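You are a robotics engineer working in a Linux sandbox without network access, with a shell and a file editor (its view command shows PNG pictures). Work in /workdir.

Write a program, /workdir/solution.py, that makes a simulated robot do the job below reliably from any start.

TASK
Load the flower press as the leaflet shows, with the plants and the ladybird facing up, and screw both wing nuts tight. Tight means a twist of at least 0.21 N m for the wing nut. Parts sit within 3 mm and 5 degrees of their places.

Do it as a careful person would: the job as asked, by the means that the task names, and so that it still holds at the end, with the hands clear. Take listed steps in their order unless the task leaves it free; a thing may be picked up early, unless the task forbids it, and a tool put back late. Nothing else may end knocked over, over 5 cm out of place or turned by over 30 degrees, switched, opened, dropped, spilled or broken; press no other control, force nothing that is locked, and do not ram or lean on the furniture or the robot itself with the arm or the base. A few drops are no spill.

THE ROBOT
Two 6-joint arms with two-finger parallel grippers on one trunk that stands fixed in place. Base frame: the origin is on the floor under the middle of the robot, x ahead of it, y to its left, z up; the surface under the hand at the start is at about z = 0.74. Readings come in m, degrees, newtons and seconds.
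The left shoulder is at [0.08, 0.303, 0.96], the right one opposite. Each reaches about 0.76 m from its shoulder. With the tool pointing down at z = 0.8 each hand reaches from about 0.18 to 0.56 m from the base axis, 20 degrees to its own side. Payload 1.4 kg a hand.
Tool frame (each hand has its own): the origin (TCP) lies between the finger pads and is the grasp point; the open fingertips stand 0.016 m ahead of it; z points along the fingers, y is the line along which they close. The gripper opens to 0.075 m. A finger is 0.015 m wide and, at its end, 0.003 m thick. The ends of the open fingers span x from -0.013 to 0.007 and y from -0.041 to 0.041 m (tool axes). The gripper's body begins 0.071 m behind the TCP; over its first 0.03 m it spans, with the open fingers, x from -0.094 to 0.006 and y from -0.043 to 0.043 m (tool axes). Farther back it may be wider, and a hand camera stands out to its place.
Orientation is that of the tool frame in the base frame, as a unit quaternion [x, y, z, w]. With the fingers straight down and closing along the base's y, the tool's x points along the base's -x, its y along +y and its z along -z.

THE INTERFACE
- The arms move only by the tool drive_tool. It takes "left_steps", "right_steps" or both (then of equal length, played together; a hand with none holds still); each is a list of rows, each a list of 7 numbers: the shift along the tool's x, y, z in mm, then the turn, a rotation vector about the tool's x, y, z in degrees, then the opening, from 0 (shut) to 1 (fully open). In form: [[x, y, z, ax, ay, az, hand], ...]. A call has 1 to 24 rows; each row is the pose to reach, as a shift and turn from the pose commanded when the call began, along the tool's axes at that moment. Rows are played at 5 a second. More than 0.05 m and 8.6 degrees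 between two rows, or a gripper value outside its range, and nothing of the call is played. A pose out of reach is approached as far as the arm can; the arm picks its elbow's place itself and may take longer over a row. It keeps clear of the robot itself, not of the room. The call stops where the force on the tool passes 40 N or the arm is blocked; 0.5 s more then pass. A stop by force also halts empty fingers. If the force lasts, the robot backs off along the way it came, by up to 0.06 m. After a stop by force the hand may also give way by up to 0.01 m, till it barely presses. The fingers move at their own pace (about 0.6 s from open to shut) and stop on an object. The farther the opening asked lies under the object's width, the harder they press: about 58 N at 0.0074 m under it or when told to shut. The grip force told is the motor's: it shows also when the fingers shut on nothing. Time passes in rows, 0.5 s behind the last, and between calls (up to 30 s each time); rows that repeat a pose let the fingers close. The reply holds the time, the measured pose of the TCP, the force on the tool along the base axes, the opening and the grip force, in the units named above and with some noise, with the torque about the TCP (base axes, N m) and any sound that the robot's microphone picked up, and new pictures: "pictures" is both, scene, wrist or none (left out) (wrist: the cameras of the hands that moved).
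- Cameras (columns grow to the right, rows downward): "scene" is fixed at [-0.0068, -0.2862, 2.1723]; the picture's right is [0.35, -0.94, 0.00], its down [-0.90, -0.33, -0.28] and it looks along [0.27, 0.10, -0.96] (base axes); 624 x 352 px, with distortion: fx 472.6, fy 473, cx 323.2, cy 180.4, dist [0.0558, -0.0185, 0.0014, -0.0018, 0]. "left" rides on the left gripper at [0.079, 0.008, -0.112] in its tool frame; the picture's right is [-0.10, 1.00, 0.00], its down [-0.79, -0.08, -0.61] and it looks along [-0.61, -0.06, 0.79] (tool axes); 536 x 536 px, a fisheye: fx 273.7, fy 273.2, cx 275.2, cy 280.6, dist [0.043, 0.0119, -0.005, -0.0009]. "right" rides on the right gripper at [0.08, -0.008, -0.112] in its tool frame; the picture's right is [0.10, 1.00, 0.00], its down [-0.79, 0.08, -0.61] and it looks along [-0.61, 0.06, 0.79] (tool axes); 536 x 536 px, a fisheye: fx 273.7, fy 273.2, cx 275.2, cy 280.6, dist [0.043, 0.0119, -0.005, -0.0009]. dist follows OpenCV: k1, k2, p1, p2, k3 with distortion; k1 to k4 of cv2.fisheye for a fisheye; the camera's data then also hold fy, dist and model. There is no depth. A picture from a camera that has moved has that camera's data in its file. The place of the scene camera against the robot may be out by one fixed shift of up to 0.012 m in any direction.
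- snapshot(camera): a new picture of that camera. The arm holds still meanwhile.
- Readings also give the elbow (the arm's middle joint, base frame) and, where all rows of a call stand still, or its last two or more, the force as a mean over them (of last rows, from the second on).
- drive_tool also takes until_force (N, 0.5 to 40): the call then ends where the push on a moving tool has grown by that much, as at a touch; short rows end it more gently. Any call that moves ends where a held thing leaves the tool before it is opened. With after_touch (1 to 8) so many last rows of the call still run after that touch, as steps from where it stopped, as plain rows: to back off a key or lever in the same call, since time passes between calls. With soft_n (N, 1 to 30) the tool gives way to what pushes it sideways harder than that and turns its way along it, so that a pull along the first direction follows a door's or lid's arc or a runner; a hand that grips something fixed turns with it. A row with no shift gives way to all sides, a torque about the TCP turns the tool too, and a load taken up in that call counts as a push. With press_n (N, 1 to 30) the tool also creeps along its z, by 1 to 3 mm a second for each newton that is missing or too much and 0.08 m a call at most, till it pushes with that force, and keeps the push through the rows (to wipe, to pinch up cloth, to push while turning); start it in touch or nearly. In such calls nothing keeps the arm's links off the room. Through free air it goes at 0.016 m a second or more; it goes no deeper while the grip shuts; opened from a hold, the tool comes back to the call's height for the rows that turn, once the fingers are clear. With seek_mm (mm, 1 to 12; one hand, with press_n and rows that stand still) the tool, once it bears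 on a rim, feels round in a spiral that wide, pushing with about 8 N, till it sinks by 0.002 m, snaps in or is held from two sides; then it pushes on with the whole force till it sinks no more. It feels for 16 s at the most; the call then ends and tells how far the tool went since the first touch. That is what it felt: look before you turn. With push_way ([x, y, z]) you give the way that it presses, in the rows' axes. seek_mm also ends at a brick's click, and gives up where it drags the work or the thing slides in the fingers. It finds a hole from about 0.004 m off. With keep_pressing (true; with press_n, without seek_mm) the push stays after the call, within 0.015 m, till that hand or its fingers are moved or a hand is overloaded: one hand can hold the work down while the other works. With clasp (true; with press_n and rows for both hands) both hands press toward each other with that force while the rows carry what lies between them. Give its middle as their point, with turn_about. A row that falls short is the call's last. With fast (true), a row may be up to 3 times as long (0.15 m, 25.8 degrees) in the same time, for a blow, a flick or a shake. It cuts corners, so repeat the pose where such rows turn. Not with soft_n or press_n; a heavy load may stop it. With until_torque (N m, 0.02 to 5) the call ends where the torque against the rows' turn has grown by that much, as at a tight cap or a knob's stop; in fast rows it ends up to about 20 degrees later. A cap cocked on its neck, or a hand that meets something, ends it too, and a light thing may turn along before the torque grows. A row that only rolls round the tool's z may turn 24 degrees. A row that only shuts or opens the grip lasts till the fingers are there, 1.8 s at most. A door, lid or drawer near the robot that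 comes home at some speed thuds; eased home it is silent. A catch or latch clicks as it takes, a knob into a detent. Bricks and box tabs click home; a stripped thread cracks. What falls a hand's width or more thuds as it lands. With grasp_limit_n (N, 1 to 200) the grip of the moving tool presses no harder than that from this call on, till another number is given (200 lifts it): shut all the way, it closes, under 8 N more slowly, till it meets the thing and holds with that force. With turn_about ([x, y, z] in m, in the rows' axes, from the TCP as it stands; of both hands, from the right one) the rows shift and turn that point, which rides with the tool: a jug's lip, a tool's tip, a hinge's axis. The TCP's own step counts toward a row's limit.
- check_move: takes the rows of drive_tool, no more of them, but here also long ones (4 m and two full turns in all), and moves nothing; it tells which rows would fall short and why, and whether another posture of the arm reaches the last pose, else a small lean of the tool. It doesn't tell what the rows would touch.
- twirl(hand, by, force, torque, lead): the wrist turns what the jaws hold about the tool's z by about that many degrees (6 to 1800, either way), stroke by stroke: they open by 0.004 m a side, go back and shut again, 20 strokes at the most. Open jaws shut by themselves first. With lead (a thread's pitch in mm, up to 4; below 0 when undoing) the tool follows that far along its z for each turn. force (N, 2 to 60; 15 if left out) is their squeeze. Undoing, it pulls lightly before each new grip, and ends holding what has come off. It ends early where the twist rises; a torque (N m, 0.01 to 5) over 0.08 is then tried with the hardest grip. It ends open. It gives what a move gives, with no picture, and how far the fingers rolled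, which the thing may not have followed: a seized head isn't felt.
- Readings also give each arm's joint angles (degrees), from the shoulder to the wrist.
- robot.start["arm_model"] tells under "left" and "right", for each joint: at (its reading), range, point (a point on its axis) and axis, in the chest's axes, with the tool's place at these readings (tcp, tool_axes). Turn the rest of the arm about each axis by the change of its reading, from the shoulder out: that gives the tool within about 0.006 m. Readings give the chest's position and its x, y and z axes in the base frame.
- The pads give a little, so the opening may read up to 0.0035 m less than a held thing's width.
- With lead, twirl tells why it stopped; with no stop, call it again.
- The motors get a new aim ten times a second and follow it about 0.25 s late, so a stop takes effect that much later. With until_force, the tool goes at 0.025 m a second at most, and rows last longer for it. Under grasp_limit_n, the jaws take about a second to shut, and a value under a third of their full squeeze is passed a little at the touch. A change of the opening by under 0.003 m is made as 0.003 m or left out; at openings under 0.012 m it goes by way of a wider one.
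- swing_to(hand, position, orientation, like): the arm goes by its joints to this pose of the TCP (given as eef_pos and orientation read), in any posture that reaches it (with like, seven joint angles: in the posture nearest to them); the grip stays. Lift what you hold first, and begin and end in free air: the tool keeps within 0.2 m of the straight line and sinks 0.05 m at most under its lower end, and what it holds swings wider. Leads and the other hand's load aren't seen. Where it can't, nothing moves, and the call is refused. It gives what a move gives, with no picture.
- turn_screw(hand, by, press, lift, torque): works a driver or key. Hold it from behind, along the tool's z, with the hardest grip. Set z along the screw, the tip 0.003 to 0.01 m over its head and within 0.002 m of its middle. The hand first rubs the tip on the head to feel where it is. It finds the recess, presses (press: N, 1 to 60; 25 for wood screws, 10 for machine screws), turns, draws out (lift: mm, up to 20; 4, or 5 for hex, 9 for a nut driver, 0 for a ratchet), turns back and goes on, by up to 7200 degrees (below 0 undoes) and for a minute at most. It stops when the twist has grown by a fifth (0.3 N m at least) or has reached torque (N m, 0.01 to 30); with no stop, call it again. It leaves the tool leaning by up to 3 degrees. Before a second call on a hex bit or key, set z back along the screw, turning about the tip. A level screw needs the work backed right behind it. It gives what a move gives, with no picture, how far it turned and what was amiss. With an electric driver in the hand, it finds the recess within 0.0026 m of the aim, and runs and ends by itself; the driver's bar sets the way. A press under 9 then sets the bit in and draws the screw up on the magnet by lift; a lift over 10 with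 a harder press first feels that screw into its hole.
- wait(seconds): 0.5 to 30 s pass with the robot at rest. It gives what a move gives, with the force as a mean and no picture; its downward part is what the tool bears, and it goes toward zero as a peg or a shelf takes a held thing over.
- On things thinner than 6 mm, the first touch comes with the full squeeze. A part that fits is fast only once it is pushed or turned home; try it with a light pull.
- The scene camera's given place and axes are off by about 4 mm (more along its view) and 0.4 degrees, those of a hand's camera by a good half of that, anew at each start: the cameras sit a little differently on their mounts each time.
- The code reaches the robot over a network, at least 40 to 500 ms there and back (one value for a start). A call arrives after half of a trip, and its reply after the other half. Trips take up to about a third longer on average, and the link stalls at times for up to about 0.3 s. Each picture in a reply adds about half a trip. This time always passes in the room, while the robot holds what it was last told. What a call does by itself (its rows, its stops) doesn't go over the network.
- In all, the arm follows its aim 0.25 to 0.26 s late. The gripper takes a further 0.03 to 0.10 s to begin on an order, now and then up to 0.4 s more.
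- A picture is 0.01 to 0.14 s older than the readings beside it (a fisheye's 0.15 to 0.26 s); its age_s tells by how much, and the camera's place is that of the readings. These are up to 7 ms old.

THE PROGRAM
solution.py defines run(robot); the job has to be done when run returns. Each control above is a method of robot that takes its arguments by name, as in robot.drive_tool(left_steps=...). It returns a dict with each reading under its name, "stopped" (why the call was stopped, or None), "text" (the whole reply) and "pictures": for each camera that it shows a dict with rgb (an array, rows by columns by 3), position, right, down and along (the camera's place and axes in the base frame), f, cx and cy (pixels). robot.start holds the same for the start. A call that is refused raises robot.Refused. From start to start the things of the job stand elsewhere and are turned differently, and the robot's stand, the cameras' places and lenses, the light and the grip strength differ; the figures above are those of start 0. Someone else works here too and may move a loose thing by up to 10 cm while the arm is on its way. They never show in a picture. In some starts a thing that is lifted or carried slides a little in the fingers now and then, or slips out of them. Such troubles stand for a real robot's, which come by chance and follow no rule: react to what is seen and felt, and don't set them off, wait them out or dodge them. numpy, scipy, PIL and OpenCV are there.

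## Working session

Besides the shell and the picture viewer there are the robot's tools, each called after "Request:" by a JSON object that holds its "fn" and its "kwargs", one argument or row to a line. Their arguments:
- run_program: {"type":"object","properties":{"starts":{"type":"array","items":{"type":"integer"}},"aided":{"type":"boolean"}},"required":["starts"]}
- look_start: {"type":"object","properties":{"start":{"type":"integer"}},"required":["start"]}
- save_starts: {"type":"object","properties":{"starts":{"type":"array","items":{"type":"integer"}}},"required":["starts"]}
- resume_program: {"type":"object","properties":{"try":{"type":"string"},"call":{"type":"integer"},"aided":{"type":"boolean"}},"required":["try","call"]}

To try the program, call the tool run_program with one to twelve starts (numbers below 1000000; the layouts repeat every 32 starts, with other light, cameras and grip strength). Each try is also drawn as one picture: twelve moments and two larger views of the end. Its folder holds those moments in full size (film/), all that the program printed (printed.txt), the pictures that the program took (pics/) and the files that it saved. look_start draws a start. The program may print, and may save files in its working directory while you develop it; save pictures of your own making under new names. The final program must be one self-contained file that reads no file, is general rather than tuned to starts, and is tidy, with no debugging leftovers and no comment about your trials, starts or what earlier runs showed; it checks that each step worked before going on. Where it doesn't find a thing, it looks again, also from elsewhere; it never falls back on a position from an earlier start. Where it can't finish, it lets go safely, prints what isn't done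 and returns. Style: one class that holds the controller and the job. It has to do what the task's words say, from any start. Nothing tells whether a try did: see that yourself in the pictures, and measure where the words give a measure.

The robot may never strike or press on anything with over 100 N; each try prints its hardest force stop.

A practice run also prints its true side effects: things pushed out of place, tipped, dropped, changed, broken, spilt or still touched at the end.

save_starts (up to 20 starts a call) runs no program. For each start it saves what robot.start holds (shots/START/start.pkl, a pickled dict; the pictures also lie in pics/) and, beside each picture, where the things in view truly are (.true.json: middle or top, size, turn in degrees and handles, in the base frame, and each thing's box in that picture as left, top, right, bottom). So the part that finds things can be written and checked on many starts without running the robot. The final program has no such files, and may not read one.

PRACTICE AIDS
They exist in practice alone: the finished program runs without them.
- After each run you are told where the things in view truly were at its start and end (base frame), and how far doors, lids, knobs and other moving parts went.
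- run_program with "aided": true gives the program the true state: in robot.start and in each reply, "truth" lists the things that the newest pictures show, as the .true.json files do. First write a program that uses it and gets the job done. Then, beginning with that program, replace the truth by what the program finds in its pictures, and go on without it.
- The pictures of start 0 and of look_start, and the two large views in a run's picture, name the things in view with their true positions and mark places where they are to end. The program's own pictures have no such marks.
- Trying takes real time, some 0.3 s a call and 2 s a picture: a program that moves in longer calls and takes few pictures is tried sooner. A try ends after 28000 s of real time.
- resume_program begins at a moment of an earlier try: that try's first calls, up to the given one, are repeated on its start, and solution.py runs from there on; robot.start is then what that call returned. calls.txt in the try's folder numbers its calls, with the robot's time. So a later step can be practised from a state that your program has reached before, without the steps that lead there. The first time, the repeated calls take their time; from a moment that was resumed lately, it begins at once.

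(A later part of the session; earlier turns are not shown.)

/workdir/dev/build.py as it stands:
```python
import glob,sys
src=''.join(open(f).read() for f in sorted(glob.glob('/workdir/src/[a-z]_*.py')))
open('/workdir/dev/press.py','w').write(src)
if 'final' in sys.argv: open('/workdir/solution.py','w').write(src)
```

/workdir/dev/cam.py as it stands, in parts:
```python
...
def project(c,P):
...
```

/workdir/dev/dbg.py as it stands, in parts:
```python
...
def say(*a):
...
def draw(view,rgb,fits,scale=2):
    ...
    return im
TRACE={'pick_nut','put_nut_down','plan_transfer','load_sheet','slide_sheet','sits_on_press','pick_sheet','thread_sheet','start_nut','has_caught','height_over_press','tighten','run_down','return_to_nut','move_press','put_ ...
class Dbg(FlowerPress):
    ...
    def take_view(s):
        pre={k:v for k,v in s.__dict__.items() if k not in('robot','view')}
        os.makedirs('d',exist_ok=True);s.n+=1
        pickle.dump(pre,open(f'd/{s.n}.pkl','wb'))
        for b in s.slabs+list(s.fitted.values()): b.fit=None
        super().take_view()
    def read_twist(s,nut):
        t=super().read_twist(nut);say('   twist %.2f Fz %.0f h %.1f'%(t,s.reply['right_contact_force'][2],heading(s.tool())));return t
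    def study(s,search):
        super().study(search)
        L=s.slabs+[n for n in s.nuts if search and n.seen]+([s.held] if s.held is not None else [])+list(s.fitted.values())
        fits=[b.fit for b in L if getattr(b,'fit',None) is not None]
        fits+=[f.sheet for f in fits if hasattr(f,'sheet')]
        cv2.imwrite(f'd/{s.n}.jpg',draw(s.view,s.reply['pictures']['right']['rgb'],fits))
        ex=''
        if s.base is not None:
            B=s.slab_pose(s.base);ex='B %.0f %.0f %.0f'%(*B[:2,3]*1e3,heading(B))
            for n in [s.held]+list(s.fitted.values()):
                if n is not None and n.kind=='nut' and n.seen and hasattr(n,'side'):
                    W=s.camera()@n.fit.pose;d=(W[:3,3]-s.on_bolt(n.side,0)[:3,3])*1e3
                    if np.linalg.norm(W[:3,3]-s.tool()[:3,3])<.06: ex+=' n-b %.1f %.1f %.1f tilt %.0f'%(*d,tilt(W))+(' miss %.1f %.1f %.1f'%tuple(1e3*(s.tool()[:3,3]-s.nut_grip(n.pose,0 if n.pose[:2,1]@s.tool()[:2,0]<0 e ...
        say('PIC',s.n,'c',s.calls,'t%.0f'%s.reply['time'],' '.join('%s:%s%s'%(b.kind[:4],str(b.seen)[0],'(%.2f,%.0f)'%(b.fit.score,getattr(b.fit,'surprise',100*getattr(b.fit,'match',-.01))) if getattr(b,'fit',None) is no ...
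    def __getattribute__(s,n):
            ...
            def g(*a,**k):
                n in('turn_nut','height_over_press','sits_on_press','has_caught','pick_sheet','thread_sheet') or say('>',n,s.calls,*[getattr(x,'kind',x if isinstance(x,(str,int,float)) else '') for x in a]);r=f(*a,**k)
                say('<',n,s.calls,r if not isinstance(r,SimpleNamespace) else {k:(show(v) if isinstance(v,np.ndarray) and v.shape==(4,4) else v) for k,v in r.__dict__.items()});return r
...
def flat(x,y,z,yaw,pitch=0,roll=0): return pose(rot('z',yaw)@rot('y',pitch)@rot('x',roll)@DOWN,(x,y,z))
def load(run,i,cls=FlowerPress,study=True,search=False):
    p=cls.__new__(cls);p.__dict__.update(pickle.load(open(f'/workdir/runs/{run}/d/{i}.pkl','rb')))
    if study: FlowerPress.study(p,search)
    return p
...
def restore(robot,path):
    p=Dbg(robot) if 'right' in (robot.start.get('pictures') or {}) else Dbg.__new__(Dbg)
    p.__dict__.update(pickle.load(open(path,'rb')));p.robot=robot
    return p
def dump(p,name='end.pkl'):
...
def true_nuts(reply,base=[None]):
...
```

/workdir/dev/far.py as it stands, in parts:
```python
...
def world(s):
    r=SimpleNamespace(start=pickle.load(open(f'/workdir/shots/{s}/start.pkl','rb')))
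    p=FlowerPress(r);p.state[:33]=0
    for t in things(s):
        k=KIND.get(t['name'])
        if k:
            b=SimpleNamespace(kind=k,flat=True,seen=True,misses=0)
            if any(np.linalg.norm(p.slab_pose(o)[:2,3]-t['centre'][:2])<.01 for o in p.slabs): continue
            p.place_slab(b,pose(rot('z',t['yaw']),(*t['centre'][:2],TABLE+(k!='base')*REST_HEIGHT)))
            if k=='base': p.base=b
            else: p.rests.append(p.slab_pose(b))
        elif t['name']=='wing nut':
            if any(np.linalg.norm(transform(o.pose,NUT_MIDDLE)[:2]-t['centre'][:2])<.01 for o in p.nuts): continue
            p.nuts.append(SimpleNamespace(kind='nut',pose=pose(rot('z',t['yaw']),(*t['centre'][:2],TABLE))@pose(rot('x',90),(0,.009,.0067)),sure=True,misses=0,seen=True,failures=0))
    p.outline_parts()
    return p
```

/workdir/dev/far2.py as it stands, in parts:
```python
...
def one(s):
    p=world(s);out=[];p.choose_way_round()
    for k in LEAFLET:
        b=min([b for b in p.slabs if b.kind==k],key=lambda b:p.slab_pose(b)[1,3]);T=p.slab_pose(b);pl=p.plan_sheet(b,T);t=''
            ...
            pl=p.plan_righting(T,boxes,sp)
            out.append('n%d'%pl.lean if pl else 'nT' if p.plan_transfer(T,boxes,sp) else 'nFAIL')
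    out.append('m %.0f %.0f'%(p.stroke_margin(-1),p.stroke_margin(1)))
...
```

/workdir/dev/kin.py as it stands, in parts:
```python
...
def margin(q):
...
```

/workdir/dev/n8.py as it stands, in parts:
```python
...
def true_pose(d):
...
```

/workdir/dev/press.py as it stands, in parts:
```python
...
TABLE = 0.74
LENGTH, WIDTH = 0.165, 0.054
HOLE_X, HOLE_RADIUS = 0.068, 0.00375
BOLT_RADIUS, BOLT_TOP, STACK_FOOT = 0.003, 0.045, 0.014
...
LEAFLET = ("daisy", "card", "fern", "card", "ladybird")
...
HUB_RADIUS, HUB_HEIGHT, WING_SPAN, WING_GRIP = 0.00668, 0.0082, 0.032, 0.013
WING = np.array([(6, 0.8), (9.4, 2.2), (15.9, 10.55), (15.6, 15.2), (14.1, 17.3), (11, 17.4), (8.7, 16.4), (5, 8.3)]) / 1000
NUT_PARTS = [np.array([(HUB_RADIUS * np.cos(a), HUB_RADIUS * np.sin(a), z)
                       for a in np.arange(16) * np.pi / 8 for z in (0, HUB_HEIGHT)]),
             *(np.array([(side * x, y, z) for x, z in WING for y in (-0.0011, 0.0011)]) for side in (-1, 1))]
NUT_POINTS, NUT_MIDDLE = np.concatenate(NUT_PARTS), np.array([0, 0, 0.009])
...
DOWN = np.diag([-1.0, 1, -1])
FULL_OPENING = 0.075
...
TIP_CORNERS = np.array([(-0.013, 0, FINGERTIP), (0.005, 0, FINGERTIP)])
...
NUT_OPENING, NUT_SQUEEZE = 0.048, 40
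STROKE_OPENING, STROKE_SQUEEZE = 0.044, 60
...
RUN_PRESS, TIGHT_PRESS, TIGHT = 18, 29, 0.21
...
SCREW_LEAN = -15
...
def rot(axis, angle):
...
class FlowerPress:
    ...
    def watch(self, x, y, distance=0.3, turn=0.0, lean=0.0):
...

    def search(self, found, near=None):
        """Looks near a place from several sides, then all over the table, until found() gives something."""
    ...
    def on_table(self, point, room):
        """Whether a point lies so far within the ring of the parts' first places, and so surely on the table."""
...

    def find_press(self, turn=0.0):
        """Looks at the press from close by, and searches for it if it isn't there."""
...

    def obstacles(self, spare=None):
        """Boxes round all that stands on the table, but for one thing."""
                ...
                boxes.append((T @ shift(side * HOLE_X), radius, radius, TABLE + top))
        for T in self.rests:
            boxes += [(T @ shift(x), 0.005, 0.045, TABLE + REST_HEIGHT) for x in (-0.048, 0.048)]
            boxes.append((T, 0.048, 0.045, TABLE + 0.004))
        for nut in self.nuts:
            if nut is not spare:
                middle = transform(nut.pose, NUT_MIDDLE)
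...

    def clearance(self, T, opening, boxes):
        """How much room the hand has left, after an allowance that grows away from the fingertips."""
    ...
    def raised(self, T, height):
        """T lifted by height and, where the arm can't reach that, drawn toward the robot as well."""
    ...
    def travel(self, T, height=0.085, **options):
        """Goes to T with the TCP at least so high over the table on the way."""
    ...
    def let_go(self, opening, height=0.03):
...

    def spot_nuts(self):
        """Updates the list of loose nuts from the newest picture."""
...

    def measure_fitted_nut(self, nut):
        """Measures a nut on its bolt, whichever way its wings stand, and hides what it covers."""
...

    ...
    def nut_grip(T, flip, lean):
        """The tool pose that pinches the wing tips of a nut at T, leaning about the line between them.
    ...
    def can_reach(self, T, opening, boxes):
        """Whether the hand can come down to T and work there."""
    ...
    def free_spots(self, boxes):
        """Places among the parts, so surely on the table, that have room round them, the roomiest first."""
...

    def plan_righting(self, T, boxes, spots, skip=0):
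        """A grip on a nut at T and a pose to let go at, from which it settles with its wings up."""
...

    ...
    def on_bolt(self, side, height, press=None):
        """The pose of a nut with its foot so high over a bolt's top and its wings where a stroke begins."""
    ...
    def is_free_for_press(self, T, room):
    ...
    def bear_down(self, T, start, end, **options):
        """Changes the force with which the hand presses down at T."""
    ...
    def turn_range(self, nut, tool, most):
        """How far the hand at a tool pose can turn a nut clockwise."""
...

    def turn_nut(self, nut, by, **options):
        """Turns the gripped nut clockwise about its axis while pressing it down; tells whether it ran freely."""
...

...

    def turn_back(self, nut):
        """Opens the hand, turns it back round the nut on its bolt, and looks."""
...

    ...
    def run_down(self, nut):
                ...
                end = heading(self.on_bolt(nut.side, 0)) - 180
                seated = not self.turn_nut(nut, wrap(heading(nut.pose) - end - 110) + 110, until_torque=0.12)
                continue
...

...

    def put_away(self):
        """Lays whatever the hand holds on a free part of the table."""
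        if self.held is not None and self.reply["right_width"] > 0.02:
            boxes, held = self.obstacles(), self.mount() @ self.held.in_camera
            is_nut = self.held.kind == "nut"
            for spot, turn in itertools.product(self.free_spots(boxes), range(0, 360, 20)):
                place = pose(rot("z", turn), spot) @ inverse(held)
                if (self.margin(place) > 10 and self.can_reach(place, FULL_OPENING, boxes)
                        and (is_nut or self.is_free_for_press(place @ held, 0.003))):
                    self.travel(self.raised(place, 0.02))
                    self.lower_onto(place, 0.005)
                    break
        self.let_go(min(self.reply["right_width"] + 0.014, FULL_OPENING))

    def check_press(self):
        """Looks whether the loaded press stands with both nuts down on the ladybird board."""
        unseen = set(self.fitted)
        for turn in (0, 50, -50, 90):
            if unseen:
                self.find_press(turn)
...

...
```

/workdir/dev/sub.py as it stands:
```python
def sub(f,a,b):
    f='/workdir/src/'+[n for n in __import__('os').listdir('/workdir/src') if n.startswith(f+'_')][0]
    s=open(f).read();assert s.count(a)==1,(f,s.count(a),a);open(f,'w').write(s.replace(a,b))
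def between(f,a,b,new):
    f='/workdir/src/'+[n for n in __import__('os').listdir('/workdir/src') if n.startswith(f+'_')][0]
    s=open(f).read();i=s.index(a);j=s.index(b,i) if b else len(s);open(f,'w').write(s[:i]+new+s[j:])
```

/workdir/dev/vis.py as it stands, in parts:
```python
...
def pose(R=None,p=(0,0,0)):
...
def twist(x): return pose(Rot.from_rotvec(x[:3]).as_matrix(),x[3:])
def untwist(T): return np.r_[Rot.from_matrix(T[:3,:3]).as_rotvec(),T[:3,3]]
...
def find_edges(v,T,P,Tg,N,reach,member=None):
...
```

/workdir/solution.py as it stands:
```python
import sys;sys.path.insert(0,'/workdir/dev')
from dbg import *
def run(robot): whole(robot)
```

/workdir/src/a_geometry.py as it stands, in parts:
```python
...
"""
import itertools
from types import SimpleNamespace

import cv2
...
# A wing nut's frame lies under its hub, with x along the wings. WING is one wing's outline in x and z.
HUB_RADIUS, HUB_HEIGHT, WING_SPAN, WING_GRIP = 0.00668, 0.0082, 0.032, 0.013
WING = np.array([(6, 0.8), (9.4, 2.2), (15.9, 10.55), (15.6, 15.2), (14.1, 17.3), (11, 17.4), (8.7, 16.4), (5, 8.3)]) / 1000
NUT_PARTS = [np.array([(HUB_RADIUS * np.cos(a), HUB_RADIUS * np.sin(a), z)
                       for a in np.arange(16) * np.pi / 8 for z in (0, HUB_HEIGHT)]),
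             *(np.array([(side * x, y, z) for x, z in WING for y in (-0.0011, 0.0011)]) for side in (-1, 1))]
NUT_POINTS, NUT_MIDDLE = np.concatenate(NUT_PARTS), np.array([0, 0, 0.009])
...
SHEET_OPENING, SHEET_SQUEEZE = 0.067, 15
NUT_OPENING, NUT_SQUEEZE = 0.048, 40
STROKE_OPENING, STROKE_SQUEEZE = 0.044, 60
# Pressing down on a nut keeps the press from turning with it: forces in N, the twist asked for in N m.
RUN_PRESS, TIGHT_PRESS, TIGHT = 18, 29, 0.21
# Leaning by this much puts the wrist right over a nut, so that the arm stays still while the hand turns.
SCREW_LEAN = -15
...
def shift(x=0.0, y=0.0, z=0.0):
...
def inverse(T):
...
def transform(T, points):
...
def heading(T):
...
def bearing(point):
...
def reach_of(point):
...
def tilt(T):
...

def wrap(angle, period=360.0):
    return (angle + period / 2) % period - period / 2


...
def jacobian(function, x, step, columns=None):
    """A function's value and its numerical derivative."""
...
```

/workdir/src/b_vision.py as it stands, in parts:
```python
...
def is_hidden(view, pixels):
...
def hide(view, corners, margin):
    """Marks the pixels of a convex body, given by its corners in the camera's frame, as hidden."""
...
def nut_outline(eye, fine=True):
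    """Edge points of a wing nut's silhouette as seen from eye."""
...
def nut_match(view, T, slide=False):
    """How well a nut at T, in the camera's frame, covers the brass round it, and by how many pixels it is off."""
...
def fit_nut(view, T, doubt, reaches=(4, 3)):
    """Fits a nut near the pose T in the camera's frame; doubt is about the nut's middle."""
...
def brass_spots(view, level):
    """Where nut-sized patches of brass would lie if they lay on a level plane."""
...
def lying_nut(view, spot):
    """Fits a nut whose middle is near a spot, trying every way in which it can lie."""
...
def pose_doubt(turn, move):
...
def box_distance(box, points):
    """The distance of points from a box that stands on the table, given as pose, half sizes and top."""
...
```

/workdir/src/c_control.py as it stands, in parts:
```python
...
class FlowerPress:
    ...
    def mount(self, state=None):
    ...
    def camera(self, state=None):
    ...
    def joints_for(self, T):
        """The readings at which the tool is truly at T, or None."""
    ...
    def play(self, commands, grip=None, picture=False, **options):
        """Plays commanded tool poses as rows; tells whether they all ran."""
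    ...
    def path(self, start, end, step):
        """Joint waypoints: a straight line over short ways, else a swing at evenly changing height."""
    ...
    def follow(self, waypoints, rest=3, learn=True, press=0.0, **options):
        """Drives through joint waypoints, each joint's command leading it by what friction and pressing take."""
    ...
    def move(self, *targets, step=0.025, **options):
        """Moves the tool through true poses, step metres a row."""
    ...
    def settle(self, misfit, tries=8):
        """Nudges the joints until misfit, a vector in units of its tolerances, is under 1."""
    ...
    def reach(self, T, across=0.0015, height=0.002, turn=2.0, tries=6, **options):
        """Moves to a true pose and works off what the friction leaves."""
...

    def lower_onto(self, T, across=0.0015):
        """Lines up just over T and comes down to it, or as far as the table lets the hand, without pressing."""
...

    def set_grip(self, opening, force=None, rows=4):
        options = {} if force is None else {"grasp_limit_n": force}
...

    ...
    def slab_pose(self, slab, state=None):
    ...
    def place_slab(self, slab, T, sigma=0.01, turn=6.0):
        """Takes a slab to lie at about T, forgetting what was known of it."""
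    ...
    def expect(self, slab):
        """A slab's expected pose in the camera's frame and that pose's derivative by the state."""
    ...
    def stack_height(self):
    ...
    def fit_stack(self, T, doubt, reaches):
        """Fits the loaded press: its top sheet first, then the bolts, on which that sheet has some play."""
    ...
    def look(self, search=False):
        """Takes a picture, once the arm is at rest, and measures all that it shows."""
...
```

View /workdir/view/a.jpg

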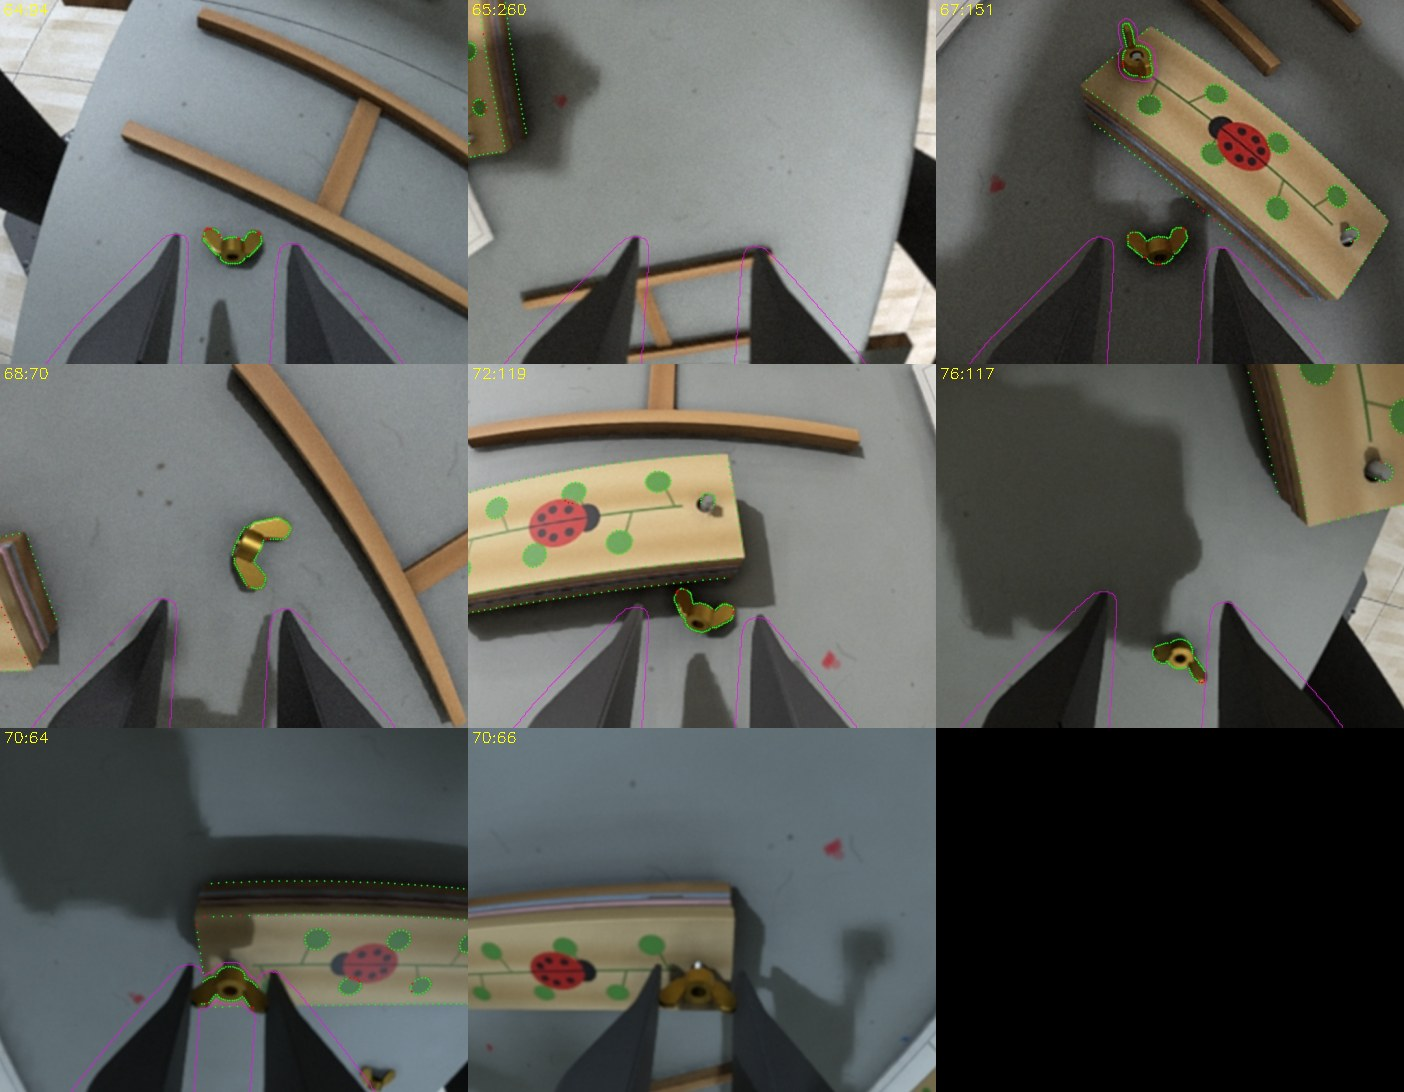

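```bash
cd /workdir && cat > dev/n11.py <<'EOF'
import sys;sys.path.insert(0,'/workdir/dev')
from dbg import *
import glob
L=[]
for f in sorted(glob.glob('/workdir/runs/036*/log.txt')):
    run=f.split('/')[-2];prev='';k=0
    for l in open(f):
        if l.startswith('PIC') and prev.startswith('> pick_nut') and k<8:
            i=int(l.split()[1])
            if os.path.exists(f'/workdir/runs/{run}/d/{i}.pkl'):
                p=load(run,i,search=True)
                for n in p.nuts:
                    if n.seen and n.fit.score>.85 and np.linalg.norm(n.fit.pose[:3,3])<.2 and n.fit.seen.mean()>.9:
                        L.append(dict(run=run,i=i,view=p.view,N=n.fit.pose,C=p.view.camera));k+=1
        prev=l
pickle.dump(L,open('/tmp/n11.pkl','wb'));print(len(L))
EOF
python dev/n11.py
cat > dev/n12.py <<'EOF'
import sys;sys.path.insert(0,'/workdir/dev')
from n8 import *
L=pickle.load(open('/tmp/n11.pkl','rb'))
def parts(m):
    r0,r1,h,t=m[:4];W=m[4:].reshape(-1,2)
    return [np.array([(r*np.cos(a),r*np.sin(a),z) for a in np.arange(16)*np.pi/8 for r,z in((r0,0),(r1,h))])/1e3,*(np.array([(s*x,y,z) for x,z in W for y in(-t,t)])/1e3 for s in(-1,1))]
def sd(v,T,P,U):
    out=[]
    for q in P:
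        u=project(v,transform(T,q));h=u[cv2.convexHull(np.float32(u),returnPoints=False)[:,0]]
        e=np.roll(h,-1,0)-h;n=e[:,::-1]*[1,-1]/np.linalg.norm(e,axis=1)[:,None];n*=np.sign(((h-h.mean(0))*n).sum(1))[:,None]
        out.append((U@n.T-(h*n).sum(1)).max(1))
    return np.min(out,0)
m0=np.r_[6.68,6.68,8.2,1.1,WING.ravel()*1e3]*1.024;m=m0.copy()
cnt={}
for d in D: cnt[d['run']]=cnt.get(d['run'],0)+1
O=[dict(v=d['view'],T=true_pose(d),dist=np.linalg.norm(transform(true_pose(d),NUT_MIDDLE)),w=3/np.sqrt(cnt[d['run']])) for d in D if not d['held']]+[dict(v=d['view'],T=shift(*.024*d['N'][:3,3])@d['N'],dist=0,w=0,C=d['C'],run=d['run']) for d in L]
for it in range(6):
    P=parts(m)
    for a,b in zip(NUT_PARTS,P): a[:]=b
    H=np.eye(len(m))/.4**2;g=-(m-m0)/.4**2;E=[]
    for o in O:
        T=o['T'];e=np.concatenate(nut_outline(inverse(T)[:3,3]));U,_,w,_=find_edges(o['v'],T,e,2,None)
        r0=sd(o['v'],T,P,U);w=np.sqrt(w/(1+(r0/.6)**2))/.9
        def fn(x):
            Tn=T@twist(x[:6]*[.05,.05,.05,1e-3,1e-3,1e-3]);return np.r_[w*sd(o['v'],Tn,parts(x[6:]),U),o['w']*1e3*(np.linalg.norm(transform(Tn,NUT_MIDDLE))-o['dist']),x[:6]*.3]
        r,J=jacobian(fn,np.r_[np.zeros(6),m],1e-2);A,B=J[:,:6],J[:,6:];K=np.linalg.pinv(A);Bp=B-A@K@B
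        H+=Bp.T@Bp;g-=Bp.T@r;o['s']=(K,r,B);E.append(np.median(abs(r0[w>.1])))
    dm=np.linalg.solve(H,g);m+=dm
    for o in O: K,r,B=o['s'];o['T']=o['T']@twist(-K@(r+B@dm)*[.05,.05,.05,1e-3,1e-3,1e-3])
    print(np.mean(E).round(3),m[:4])
print(m[4:].reshape(-1,2).round(2).tolist())
P=np.concatenate(parts(m));R={}
for o in O:
    if 'C' in o: W=o['C']@o['T'];R.setdefault(o['run'][-2:],[]).append('%.0f/%.0f:%.1f'%(tilt(W),np.degrees(np.arcsin(W[2,0])),1e3*(transform(W,P)[:,2].min()-TABLE)))
for k in R: print(k,*R[k])
EOF
time python dev/n12.py
```

```text
54
0.253 [ 6.77  6.78  8.32  1.14]
0.194 [ 6.75  6.78  8.29  1.15]
0.187 [ 6.75  6.77  8.28  1.17]
0.183 [ 6.74  6.76  8.29  1.17]
0.185 [ 6.74  6.75  8.29  1.17]
0.187 [ 6.74  6.76  8.28  1.18]
[[6.11, 0.9], [9.89, 2.54], [16.35, 10.89], [15.97, 15.58], [14.46, 17.72], [11.37, 17.91], [9.16, 16.83], [5.51, 8.33]]
64 90/-0:-3.7 90/-6:1.4 1/-0:0.7
65 91/-5:0.8 89/-4:-0.7 91/-16:-3.1 1/1:-2.4 1/-0:-1.6 117/-2:-1.2 1/-1:-2.2 118/-1:-1.5
66 1/-0:-2.0 3/-3:-0.9
67 87/-4:0.6 117/0:-0.2 116/-0:0.2 91/-18:-0.3 123/9:-0.3 118/-3:-1.2 123/6:0.4 121/-11:-1.1
68 1/-0:-1.8 89/1:-2.9 88/-0:-3.2 90/-16:-2.2 116/0:-1.9
69 2/-1:-1.3 90/1:0.6 90/15:-2.5 117/-2:-0.2 118/2:-0.6 119/0:-1.1 90/18:-2.1 117/1:-2.9
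70 89/-1:-2.0 91/-0:-0.9 114/-2:-3.0 0/-0:-1.6
71 92/0:-0.8 92/1:-0.7 2/-0:-1.4
72 91/0:-1.1 2/-1:-1.8 91/-0:-3.3 88/1:-1.5 116/-1:-3.2 89/18:-1.4 1/1:-0.9 118/2:-0.7
75 115/0:-3.1
76 86/1:-4.6 89/-2:-1.8 117/-1:-0.5 1/0:-2.4
real	0m4.918s
user	0m4.761s
sys	0m0.344s
```

```bash
cd /workdir && cat > /tmp/ed.py <<'EOF'
import sys;sys.path.insert(0,'/workdir/dev')
from sub import *
sub('a','0.00668, 0.0082, 0.032, 0.013','0.0067, 0.0082, 0.032, 0.013')
sub('a','WING = np.array([(6, 0.8), (9.4, 2.2), (15.9, 10.55), (15.6, 15.2), (14.1, 17.3), (11, 17.4), (8.7, 16.4), (5, 8.3)]) / 1000',
 'WING = np.array([(6.1, 0.9), (9.8, 2.5), (16.25, 10.8), (15.85, 15.5), (14.35, 17.6), (11.3, 17.8), (9.1, 16.7),\n                 (5.5, 8.3)]) / 1000')
sub('a','(-0.0011, 0.0011)','(-0.00117, 0.00117)')
sub('a','RUN_PRESS, TIGHT_PRESS, TIGHT = 18, 29, 0.21','LIGHT_PRESS, RUN_PRESS, TIGHT_PRESS, TIGHT = 4, 18, 29, 0.21')
sub('a','NUT_OPENING, NUT_SQUEEZE = 0.048, 40\nSTROKE_OPENING, STROKE_SQUEEZE = 0.044, 60','NUT_OPENING, NUT_SQUEEZE = 0.046, 30\nSTROKE_OPENING, STROKE_SQUEEZE = 0.044, 60')
between('c','    def lower_onto(','    def set_grip','''    def lower_onto(self, T, across=0.0015, beyond=0.0):
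        """Lines up just over T and comes down to it, or a little beyond if the table lets the hand."""
        self.reach(shift(z=0.005) @ T, across, 0.002, 3, step=0.005)
        T = shift(z=-beyond) @ T
        for _ in range(3):
            before = self.tool()[2, 3]
            self.move(T, step=0.002, learn=False)
            if self.tool()[2, 3] < T[2, 3] + 0.0007:
                return
            if self.tool()[2, 3] > before - 0.0003:
                break
        self.follow([self.joints], rest=1)

''')
sub('e','            if nut is not spare:','            if nut is not spare and not nut.misses:')
between('f','    def spot_nuts(self):','    def measure_fitted_nut','''    def grounded(self, T):
        """A nut's measured pose, set down on the table or the press if it is nearly there."""
        lowest = transform(T, NUT_POINTS)[:, 2].min()
        gap = min(lowest - TABLE, lowest - TABLE - self.stack_height(), key=abs)
        sight = T[:3, 3] - self.view.camera[:3, 3]
        sight /= np.linalg.norm(sight)
        way = 2 * sight * sight[2] + [0, 0, 1]
        return shift(*-gap * way / way[2]) @ T if abs(gap) < 0.008 or lowest < TABLE else T

    def spot_nuts(self):
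        """Updates the list of loose nuts from the newest picture."""
        view = self.view
        eye = view.camera[:3, 3]
        for nut in self.nuts:
            T = inverse(view.camera) @ nut.pose
            points = transform(T, NUT_POINTS)
            shown = not is_hidden(view, project(view, points)).any() and 0 < points[:, 2].min() < 0.3
            nut.seen = False if shown else None
            if shown and points[:, 2].min() < 0.17:
                nut.fit = fit_nut(view, T, pose_doubt(4, 0.0015), (8, 5, 3))
                if nut.fit.match > 0.7 and nut.fit.score > 0.85:
                    nut.pose, nut.seen, nut.sure, nut.misses = self.grounded(view.camera @ nut.fit.pose), True, True, 0
        top, spots = TABLE + self.stack_height(), []
        if self.base is not None:
            to_press = inverse(self.slab_pose(self.base))
            spots = [spot for spot in brass_spots(view, top)
                     if (abs(transform(to_press, spot)[:2]) < [LENGTH / 2 + 0.003, WIDTH / 2 + 0.003]).all()]
        fits = [lying_nut(view, spot) for spot in spots + brass_spots(view, TABLE)
                if not any(np.linalg.norm(self.on_bolt(side, 0)[:3, 3] - spot) < 0.02 for side in self.fitted)
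                and not any(nut.seen for nut in self.nuts_near(spot))]
        for fit in sorted(fits, key=lambda fit: -fit.match - fit.score):
            T = self.grounded(view.camera @ fit.pose)
            known = self.nuts_near(transform(T, NUT_MIDDLE))
            pixels = [project(view, transform(other.pose, NUT_MIDDLE))
                      for other in [fit] + [nut.fit for nut in self.nuts if nut.seen]]
            if (fit.match < 0.45 or fit.score < 0.6 or fit.seen.mean() < 0.9
                    or any(np.linalg.norm(pixel - pixels[0]) < 8 for pixel in pixels[1:])):
                continue
            nut = known[0] if known else SimpleNamespace(kind="nut", eye=eye, sure=False, awkward=False)
            self.nuts += [] if known else [nut]
            nut.pose, nut.fit, nut.seen, nut.misses = T, fit, True, 0
            nut.sure = nut.sure or np.linalg.norm(eye - nut.eye) > 0.05 or np.linalg.norm(eye - T[:3, 3]) < 0.22
        for nut in self.nuts:
            nut.misses += nut.seen is False
        self.nuts = [nut for nut in self.nuts if nut.misses < (2 if nut.sure else 1)]

    def nuts_near(self, point):
        return [nut for nut in self.nuts if np.linalg.norm(transform(nut.pose, NUT_MIDDLE) - point) < 0.018]

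    def measure_held_nut(self):
        """Measures how the nut in the hand lies before the camera, and hides what it covers.

        It may have swung about its wing tips or slid up or down. Its distance is kept as it was gripped.
        """
        nut, view = self.held, self.view
        up = view.camera[2, :3]
        guesses = [shift(*slide * up) @ nut.gripped @ shift(z=WING_GRIP) @ pose(rot("x", swing)) @ shift(z=-WING_GRIP)
                   for slide in (0, -0.004, 0.004) for swing in range(-120, 121, 15)]
        guesses.sort(key=lambda guess: -nut_match(view, guess)[0])
        options = []
        for guess in [nut.gripped] + guesses[:3]:
            doubt = pose_doubt([4, 2, 3], 0.00025)
            doubt[3:, 3:] += np.outer(*[0.0004 * up @ guess[:3, :3]] * 2)
            fit = fit_nut(view, guess, doubt)
            change = np.linalg.norm(untwist(inverse(nut.gripped) @ guess) / np.repeat([1, 0.01], 3))
            options.append((fit.match + 0.5 * fit.score - 0.08 * np.sqrt(change), fit))
        nut.fit = max(options, key=lambda option: option[0])[1]
        nut.seen = nut.fit.match > 0.4 and nut.fit.score > 0.55
        if nut.seen:
            nut.in_camera = nut.fit.pose
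        for part in NUT_PARTS:
            hide(view, transform(nut.in_camera, part), 2)

''')
between('f','    def plan_righting(',None,'''    def easiest_place(self, tool, middle, boxes, spots, start):
        """The reachable pose nearest to joint angles start that carries a tool pose, and a point under it, to a spot."""
        options = []
        for spot in spots:
            for turn in range(0, 360, 20):
                place = pose(rot("z", turn), spot) @ shift(*-middle) @ tool
                if self.margin(place) > 10 and self.can_reach(place, NUT_OPENING, boxes):
                    options.append((abs(self.joints_for(place) - start).sum(), place))
            if options:
                return min(options, key=lambda option: option[0])[1]
        return None

    def standing_place(self, in_tool, most, boxes, spots, start):
        """Where to let go of a nut held like this so that it leans by no more than most and settles upright."""
        swing = swing_of(in_tool)
        leans = [lean for lean in range(-48, 49, 3) if abs(lean - swing) <= most]
        for lean in sorted(leans, key=lambda lean: max(abs(lean - swing), 12) + 0.1 * abs(lean)):
            tool = pose(rot("y", lean) @ DOWN)
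            foot = np.array([*(tool @ in_tool)[:2, 3], transform(tool @ in_tool, NUT_POINTS)[:, 2].min()])
            if self.clearance(shift(z=TABLE + 0.002 - foot[2]) @ tool, NUT_OPENING, []) > 0:
                place = self.easiest_place(tool, foot, boxes, spots, start)
                if place is not None:
                    return place
        return None

    def plan_righting(self, T, boxes, spots, skip=0):
        """A grip on a lying nut at T and a pose to let go at, from which it settles with its wings up."""
        leans = np.roll((30, 35, 25, 40, -30, -35, -25, -40, 20, -20), -3 * skip)
        for most, lean, flip in itertools.product((24, 32, 38), leans, (0, 180)):
            grasp = self.nut_grip(T, flip, lean)
            if abs(swing_of(inverse(grasp) @ T)) < most + 48 and self.can_reach(grasp, NUT_OPENING, boxes):
                place = self.standing_place(inverse(grasp) @ T, most, boxes, spots, self.joints_for(grasp))
                if place is not None:
                    return SimpleNamespace(grip=partial(self.nut_grip, flip=flip, lean=lean), place=place, neat=True)
        return None

    def plan_transfer(self, T, boxes, spots):
        """A grip on a nut at T and a pose that sets it down, upright or flat on its side, where it is easy to handle."""
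        wings = rot("z", heading(T))
        tipped = np.sign(T[2, 1]) * max(0, tilt(T) - 90)
        laid = wings @ rot("x", -tipped) @ wings.T @ T[:3, :3]
        for lean, flip in itertools.product((10, -10, 0, 20, -20, 30, -30, -40), (0, 180)):
            grasp = self.nut_grip(T, flip, lean)
            if not self.can_reach(grasp, NUT_OPENING, boxes):
                continue
            for spot, turn in itertools.product(spots[:4], range(0, 360, 30)):
                R = rot("z", turn) @ laid
                goal = pose(R, spot - [*(R @ NUT_MIDDLE)[:2], (NUT_POINTS @ R[2]).min()])
                place = goal @ inverse(T) @ grasp
                if (self.margin(place) > 8 and self.can_reach(place, NUT_OPENING, boxes)
                        and (tilt(T) < 20 or self.plan_righting(goal, boxes, spots[:3]))):
                    return SimpleNamespace(grip=partial(self.nut_grip, flip=flip, lean=lean), place=place, neat=True)
        return None

    def plan_rescue(self, T, boxes, spots, skip=0):
        """Any grip at all on a nut that lies close to something, and a free place to take it to."""
        def grip(T, R, ahead, height):
            corners = TIP_CORNERS @ R.T
            middle = transform(T, NUT_MIDDLE) - corners.mean(0) + ahead * R[:, 0]
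            return pose(R, (*middle[:2], transform(T, NUT_POINTS)[:, 2].min() + height - corners[:, 2].min()))

        turns = sorted(range(0, 360, 10), key=lambda turn: abs(wrap(turn + 90 * skip, 180)))
        for height, ahead, lean, turn in itertools.product((0.002, 0.005), (0, -0.005, 0.005), (0, 20, 40), turns):
            outward = rot("z", bearing(T[:3, 3]))
            R = outward @ rot("y", -lean) @ outward.T @ rot("z", heading(T) + turn) @ DOWN
            grasp = grip(T, R, ahead, height)
            if abs(R[2, 1]) < 0.1 and self.can_reach(grasp, NUT_OPENING, boxes):
                under = np.array([*transform(T, NUT_MIDDLE)[:2], transform(T, NUT_POINTS)[:, 2].min()])
                place = self.easiest_place(grasp, under, boxes, spots, self.joints_for(grasp))
                if place is not None:
                    return SimpleNamespace(grip=partial(grip, R=R, ahead=ahead, height=height), place=place, neat=False)
        return None

    def pick_nut(self, nut, grip, neat=True):
        """Pinches a nut, if neat by its wing tips, and lifts it; tells whether it is in the hand."""
        planned = nut.pose
        self.travel(self.raised(grip(planned), 0.025), grip=NUT_OPENING / FULL_OPENING)
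        self.look(search=True)
        if nut.seen and nut.pose[:2, 0] @ planned[:2, 0] < 0:
            nut.pose = nut.pose @ pose(rot("z", 180))
        if nut.seen is False or np.linalg.norm(untwist(inverse(planned) @ nut.pose) / np.repeat([0.3, 0.012], 3)) > 1:
            return False
        grasp, upright = grip(nut.pose), tilt(nut.pose) < 20
        if self.margin(grasp) < 1:
            return False
        self.lower_onto(grasp, 0.0012, 0.0025 * (neat and not upright))
        nut.in_camera = nut.gripped = inverse(self.camera()) @ nut.pose @ pose(rot("z", 180 * (nut.pose[:3, 0] @ grasp[:3, 1] > 0)))
        self.nuts = [other for other in self.nuts if other is not nut]
        self.set_grip(0, STROKE_SQUEEZE if upright else NUT_SQUEEZE, 7)
        if self.holds_nut() or not neat:
            self.move(self.raised(self.tool(), 0.02), step=0.006)
        if self.holds_nut() or not neat:
            self.held = nut
            return True
        self.let_go(NUT_OPENING)
        self.watch(*nut.pose[:2, 3], 0.2)
        return False

    def holds_nut(self):
        return abs(self.reply["right_width"] - WING_SPAN) < 0.005

    def put_nut_down(self, place):
        """Sets the held nut down so that it just touches the table, lets go, and looks at it."""
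        if self.travel(self.raised(place, 0.02)):
            self.look()
            lowest = transform(place @ self.mount() @ self.held.in_camera, NUT_POINTS)[:, 2].min()
            self.lower_onto(shift(z=np.clip(TABLE - lowest, -0.003, 0.01)) @ place, 0.005, 0.001)
        self.let_go(NUT_OPENING)
        self.look(search=True)

    def take_nut(self):
        """Gets a nut into the hand with its wings up, first standing it up on the table if it lies."""
        near = self.tool()[:2, 3]
        for attempt in range(30):
            nuts = self.search(lambda: [nut for nut in self.nuts if nut.sure and not nut.misses], near)
            if not nuts:
                raise RuntimeError("a wing nut can't be found")
            nut = min(nuts, key=lambda nut: (tilt(nut.pose) > 20) + 2 * nut.awkward + np.linalg.norm(nut.pose[:2, 3] - near))
            boxes, upright, near = self.obstacles(nut), tilt(nut.pose) < 20, nut.pose[:2, 3]
            grips = [partial(self.nut_grip, flip=flip, lean=SCREW_LEAN) for flip in (0, 180)]
            grips = [grip for grip in grips if upright and self.can_reach(grip(nut.pose), NUT_OPENING, boxes)]
            if grips:
                if self.pick_nut(nut, max(grips, key=lambda grip: self.margin(grip(nut.pose)))):
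                    return nut
                continue
            spots = self.free_spots(boxes)
            plan = (not upright and attempt % 4 < 3 and self.plan_righting(nut.pose, boxes, spots, attempt // 2)
                    or attempt % 8 < 7 and self.plan_transfer(nut.pose, boxes, spots)
                    or self.plan_rescue(nut.pose, boxes, spots, attempt)
                    or nut.awkward and self.plan_rescue(nut.pose, self.obstacles(nut, racks=False), spots, attempt))
            if not plan:
                nut.awkward = True
                self.watch(*near, 0.18, 50 * (attempt % 3 - 1))
            elif self.pick_nut(nut, plan.grip, plan.neat):
                self.put_nut_down(plan.place)
                near = self.tool()[:2, 3]
        raise RuntimeError("a wing nut couldn't be stood up")
''')
sub('e','def obstacles(self, spare=None):','def obstacles(self, spare=None, racks=True):')
sub('e','        for T in self.rests:\n            boxes +=','        for T in self.rests * racks:\n            boxes +=')
sub('a','import itertools\n','import itertools\nfrom functools import partial\n')
sub('a','def wrap(angle','''def swing_of(in_tool):
    """The lean of the hand at which a nut that lies so in it is upright."""
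    return np.degrees(np.arctan2(in_tool[0, 2], -in_tool[2, 2]))


def wrap(angle''')
between('g','    def turn_nut(','    def turn_back','''    def turn_nut(self, nut, by, force, **options):
        """Turns the gripped nut clockwise about its axis while pressing it down; tells whether it ran freely."""
        start = self.tool()
        in_nut = inverse(nut.pose) @ start
        by = self.turn_range(nut, start, by)
        angles = np.linspace(0, by, int(np.ceil(by / 7.9)) + 1)[1:]
        free = self.bear_down(start, LIGHT_PRESS, force) and by > 0 and self.follow(
            [self.joints_for(nut.pose @ pose(rot("z", -angle)) @ in_nut) for angle in angles],
            rest=0, press=force, **options)
        if free:
            nut.idle_twists.append(self.read_twist(nut))
        nut.pose = nut.pose @ pose(rot("z", wrap(heading(self.tool()) - heading(start) + 90) - 90))
        self.bear_down(nut.pose @ in_nut, force * free, 0)
        return free

    def press_in_camera(self, nut):
        """The press as a new picture alone shows it, whether it stands or hangs from the held nut; or None."""
        self.play([self.command] * 2, picture=True)
        self.take_view()
        standing, bolt = self.expect(self.base)[0], shift(nut.side * HOLE_X, 0, BOLT_TOP - 0.002)
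        hanging = shift(*nut.in_camera[:3, 3] - (standing @ bolt)[:3, 3]) @ standing
        for turn in (0, *range(-12, -181, -12)):
            fits = [self.fit_stack(T @ bolt @ pose(rot("z", turn)) @ inverse(bolt), pose_doubt(3, 0.004), (8, 5, 3))
                    for T in (standing, hanging)]
            fits = [fit for fit in fits if fit is not None and fit.valid]
            if fits:
                return max(fits, key=lambda fit: fit.score).pose
        return None

    def nut_from_bolt(self, nut):
        """Where a new picture shows the held nut's foot from its bolt's top."""
        press = self.press_in_camera(nut)
        if press is None or not nut.seen:
            return np.full(3, np.nan)
        return self.camera()[:3, :3] @ (nut.in_camera[:3, 3] - transform(press, [nut.side * HOLE_X, 0, BOLT_TOP]))

    def gauge_nut(self, nut):
        """Rests the held nut on the board, where a picture tells just how far it is from the camera."""
        inward = -0.036 * nut.side * self.slab_pose(self.base)[:3, 0]
        rest = shift(*inward) @ self.on_bolt(nut.side, self.stack_height() - BOLT_TOP) @ inverse(self.mount() @ nut.in_camera)
        above = shift(z=0.017) @ rest
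        if min(self.margin(rest), self.margin(above)) < 1:
            return
        self.move(above, rest, step=0.004, rest=0)
        self.bear_down(rest, 0, LIGHT_PRESS)
        press = self.press_in_camera(nut)
        if press is not None and nut.seen:
            gap = transform(inverse(press) @ nut.in_camera, NUT_POINTS)[:, 2].min() - self.stack_height() + GAUGE_SINK
            sight = nut.in_camera[:3, 3]
            nut.in_camera = nut.gripped = shift(*-np.clip(gap, -0.005, 0.005) * sight / (sight @ press[:3, 2])) @ nut.in_camera
        self.move(above, step=0.004, rest=0)

    def has_caught(self, nut):
        """Pulls lightly: a nut that has caught its thread takes the press along."""
        start, before = self.tool(), self.nut_from_bolt(nut)
        if not (self.holds_upright(nut) and nut.seen) or np.linalg.norm(before[:2]) > 0.004:
            return False
        for height in (0.01, 0.013, 0.016):
            if self.tool()[2, 3] < start[2, 3] + 0.008:
                self.move(self.raised(start, height), step=0.003, learn=False)
        if self.nut_from_bolt(nut)[2] - before[2] > 0.0035:
            return False
        self.move(start, step=0.003, learn=False)
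        return True

    def holds_upright(self, nut):
        return self.holds_nut() and abs(swing_of(self.mount() @ nut.in_camera) - SCREW_LEAN) < 15

    def seat_nut(self, nut, nudge):
        """Sets the held nut lightly on its bolt, again and again until a picture shows it centred."""
        def target(height):
            return shift(*aim) @ self.on_bolt(nut.side, height) @ inverse(self.mount() @ nut.in_camera)

        def misfit(tool):
            held = self.mount() @ nut.in_camera
            error = untwist(inverse(target(0.003) @ held) @ tool @ held)
            return np.r_[np.degrees(error[:3]) / [2.5, 2.5, 6], error[3:] / [0.0006, 0.0006, 0.002]]

        aim = nudge
        for attempt in range(5):
            if not self.holds_upright(nut) or min(self.margin(target(z)) for z in (0, 0.008)) < 1:
                return False
            self.move(target(0.008), target(0.003), step=0.004)
            self.look()
            if not (nut.seen and self.base.seen):
                return False
            self.settle(misfit, 6)
            self.move(target(-0.001), step=0.001, rest=0, learn=False)
            self.bear_down(target(-0.001), 0, LIGHT_PRESS)
            miss = (self.nut_from_bolt(nut) - nudge) * [1, 1, 0]
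            if not np.linalg.norm(miss) > 0.001 + 0.0002 * attempt:
                return self.holds_upright(nut)
            aim = aim - 0.5 * np.clip(miss, -0.002, 0.002)
        return False

    def start_nut(self, nut, side):
        """Sets the held nut on a bolt and turns it until its thread has caught; tells whether it has."""
        nut.side, nut.idle_twists = side, []
        for attempt in range(8):
            over = self.on_bolt(side, 0) @ inverse(self.mount() @ nut.in_camera)
            if not self.holds_upright(nut) or self.margin(over) < 1:
                return False
            self.travel(self.raised(over, 0.02))
            self.look(search=True)
            if not self.base.seen:
                self.find_press()
                continue
            if self.holds_upright(nut):
                self.gauge_nut(nut)
            caught = self.seat_nut(nut, 0.001 * (attempt > 2) * np.array([np.cos(2.4 * attempt), np.sin(2.4 * attempt), 0]))
            if caught:
                held = self.camera() @ nut.in_camera
                nut.pose = pose(rot("z", heading(held)), held[:3, 3])
                self.turn_nut(nut, 180, LIGHT_PRESS + 1)
                caught = self.has_caught(nut)
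            self.place_slab(self.base, self.slab_pose(self.base), 0.004, 3.0)
            if caught:
                return True
        return False

''')
sub('g','seated = not self.turn_nut(nut, wrap(heading(nut.pose) - end - 110) + 110, until_torque=0.12)','seated = not self.turn_nut(nut, wrap(heading(nut.pose) - end - 110) + 110, RUN_PRESS, until_torque=0.12)')
sub('a','# Leaning by this much','# A nut that rests on the board seems, by its shadow, to lie this much lower.\nGAUGE_SINK = 0.0008\n# Leaning by this much')
between('g','    def put_away(self):','    def check_press','''    def put_away(self):
        """Lays whatever the hand holds on a free part of the table."""
        if self.held is not None and self.reply["right_width"] > 0.005:
            boxes, held = self.obstacles(), self.mount() @ self.held.in_camera
            spots = self.free_spots(boxes)
            if self.held.kind == "nut":
                place = self.standing_place(held, 180, boxes, spots, self.joints)
                if place is not None:
                    return self.put_nut_down(place)
            for spot, turn in itertools.product(spots, range(0, 360, 20)):
                place = pose(rot("z", turn), spot) @ inverse(held)
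                if (self.margin(place) > 10 and self.can_reach(place, FULL_OPENING, boxes)
                        and self.is_free_for_press(place @ held, 0.003)):
                    self.travel(self.raised(place, 0.02))
                    self.lower_onto(place, 0.005)
                    break
        self.let_go(min(self.reply["right_width"] + 0.014, FULL_OPENING))

''')
EOF
python /tmp/ed.py; python dev/build.py
python - <<'EOF'
s=open('/workdir/dev/dbg.py').read()
s=s.replace("'height_over_press','tighten'","'seat_nut','tighten'").replace("'plan_transfer',","")
s=s.replace("n in('turn_nut','height_over_press',","n in('turn_nut','seat_nut','put_nut_down',")
s=s.replace("""        pickle.dump(pre,open(f'd/{s.n}.pkl','wb'))""","""        r=dict(s.reply);pic=dict(r['pictures']['right']);pic['rgb']=cv2.imencode('.webp',np.asarray(pic['rgb']),[cv2.IMWRITE_WEBP_QUALITY,101])[1].ravel();r['pictures']={'right':pic};pre['reply']=r
        pickle.dump(pre,open(f'd/{s.n}.pkl','wb'))""")
s=s.replace("""def load(run,i,cls=FlowerPress,study=True,search=False):
    p=cls.__new__(cls);p.__dict__.update(pickle.load(open(f'/workdir/runs/{run}/d/{i}.pkl','rb')))""","""def unpack(path):
    d=pickle.load(open(path,'rb'));pic=(d['reply'].get('pictures') or {}).get('right')
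    if pic is not None and pic['rgb'].ndim<3: pic['rgb']=cv2.imdecode(pic['rgb'],1)
    return d
def load(run,i,cls=FlowerPress,study=True,search=False):
    p=cls.__new__(cls);p.__dict__.update(unpack(f'/workdir/runs/{run}/d/{i}.pkl'))""")
s=s.replace("p.__dict__.update(pickle.load(open(path,'rb')));p.robot=robot","p.__dict__.update(unpack(path));p.robot=robot")
s=s.replace("cv2.imwrite(f'd/{s.n}.jpg',draw(s.view,s.reply['pictures']['right']['rgb'],fits))","cv2.imwrite(f'd/{s.n}.jpg',draw(s.view,s.reply['pictures']['right']['rgb'],fits),[1,80])")
s=s.replace("""    def read_twist(s,nut):""","""    def inhand(s,n):
        T=s.mount()@n.in_camera;q=transform(T,[0,0,WING_GRIP])*1e3;return 'hand %.1f %.1f s%.0f'%(q[0],q[2],swing_of(T))
    def nut_from_bolt(s,nut):
        d=super().nut_from_bolt(nut);t=s.tool()[:3,0]*[1,1,0];t/=np.linalg.norm(t)
        say('   NB',s.n,'cam %.1f side %.1f z %.1f'%(1e3*d@t,1e3*d@np.cross([0,0,1],t),1e3*d[2]),s.inhand(nut),'Fz %.0f'%s.reply['right_contact_force'][2],*true_nuts(s.reply));return d
    def gauge_nut(s,nut):
        a=s.inhand(nut);super().gauge_nut(nut);say('   GAUGE',s.n,a,'->',s.inhand(nut))
    def lower_onto(s,T,*a,**k):
        super().lower_onto(T,*a,**k);say('   low lean %.0f miss %.1f %.1f %.1f'%(np.degrees(np.arcsin(T[2,0])),*1e3*(s.tool()-T)[:3,3]),s.inhand(s.held) if s.held is not None and s.held.kind=='nut' else '')
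    def read_twist(s,nut):""")
s=s.replace("*[getattr(x,'kind',x if isinstance(x,(str,int,float)) else '') for x in a])","*[shown(x.pose) if n=='pick_nut' and x is a[0] else getattr(x,'kind',x if isinstance(x,(str,int,float)) else '') for x in a])")
open('/workdir/dev/dbg.py','w').write(s)
s=open('/workdir/dev/far2.py').read()
s=s.replace("out.append('n%d'%pl.lean if pl","out.append('n%d>%.0f'%(pl.grip.keywords['lean'],np.degrees(np.arcsin(pl.place[2,0]))) if pl")
open('/workdir/dev/far2.py','w').write(s)
EOF
sed -i 's/failures=0/awkward=False/' dev/far.py
cat > dev/far3.py <<'EOF'
import sys;sys.path.insert(0,'/workdir/dev')
from far import *
import time,collections
from multiprocessing import Pool
def one(s):
    p=world(s);rng=np.random.default_rng(s);p.nuts=[];p.slabs=[p.base];p.stack=list(LEAFLET);boxes=p.obstacles();sp=p.free_spots(boxes);out=[]
    while len(out)<8:
        k=rng.choice([90,118]);R=rot('z',rng.uniform(0,360))@rot('x',k)
        xy=rng.uniform([.25,-.6],[.62,0]);T=pose(R,(*xy,TABLE-(NUT_POINTS@R[2]).min()))
        if not p.on_table(xy,0) or reach_of(xy)>.56 or min(box_distance(b,transform(T,NUT_POINTS)).min() for b in boxes if b[3]>TABLE+.005)<0: continue
        t0=time.time();pl=p.plan_righting(T,boxes,sp)
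        r='R%d>%.0f'%(pl.grip.keywords['lean'],np.degrees(np.arcsin(pl.place[2,0]))) if pl else 'T' if p.plan_transfer(T,boxes,sp) else 'X' if p.plan_rescue(T,boxes,sp) else 'Y' if p.plan_rescue(T,p.obstacles(None,False),sp) else 'FAIL%.2f'%reach_of(xy)
        out.append((k,r,time.time()-t0))
    return out
if __name__=='__main__':
    R=sum(Pool(2).map(one,range(32)),[])
    print(sorted(collections.Counter((int(k),r) for k,r,_ in R).items()),max(t for *_,t in R))
EOF
time OMP_NUM_THREADS=1 python dev/far3.py
```

```text
[((90, 'FAIL0.24'), 1), ((90, 'FAIL0.55'), 1), ((90, 'R-30>45'), 31), ((90, 'R20>-48'), 4), ((90, 'R25>-48'), 2), ((90, 'R30>-48'), 23), ((90, 'R40>-39'), 1), ((90, 'T'), 24), ((90, 'X'), 47), ((90, 'Y'), 1), ((118, 'FAIL0.54'), 1), ((118, 'R-35>45'), 1), ((118, 'R-40>45'), 23), ((118, 'R35>-48'), 8), ((118, 'R40>-48'), 7), ((118, 'T'), 39), ((118, 'X'), 41), ((118, 'Y'), 1)] 0.439206600189209
real	0m8.030s
user	0m15.353s
sys	0m0.060s
```

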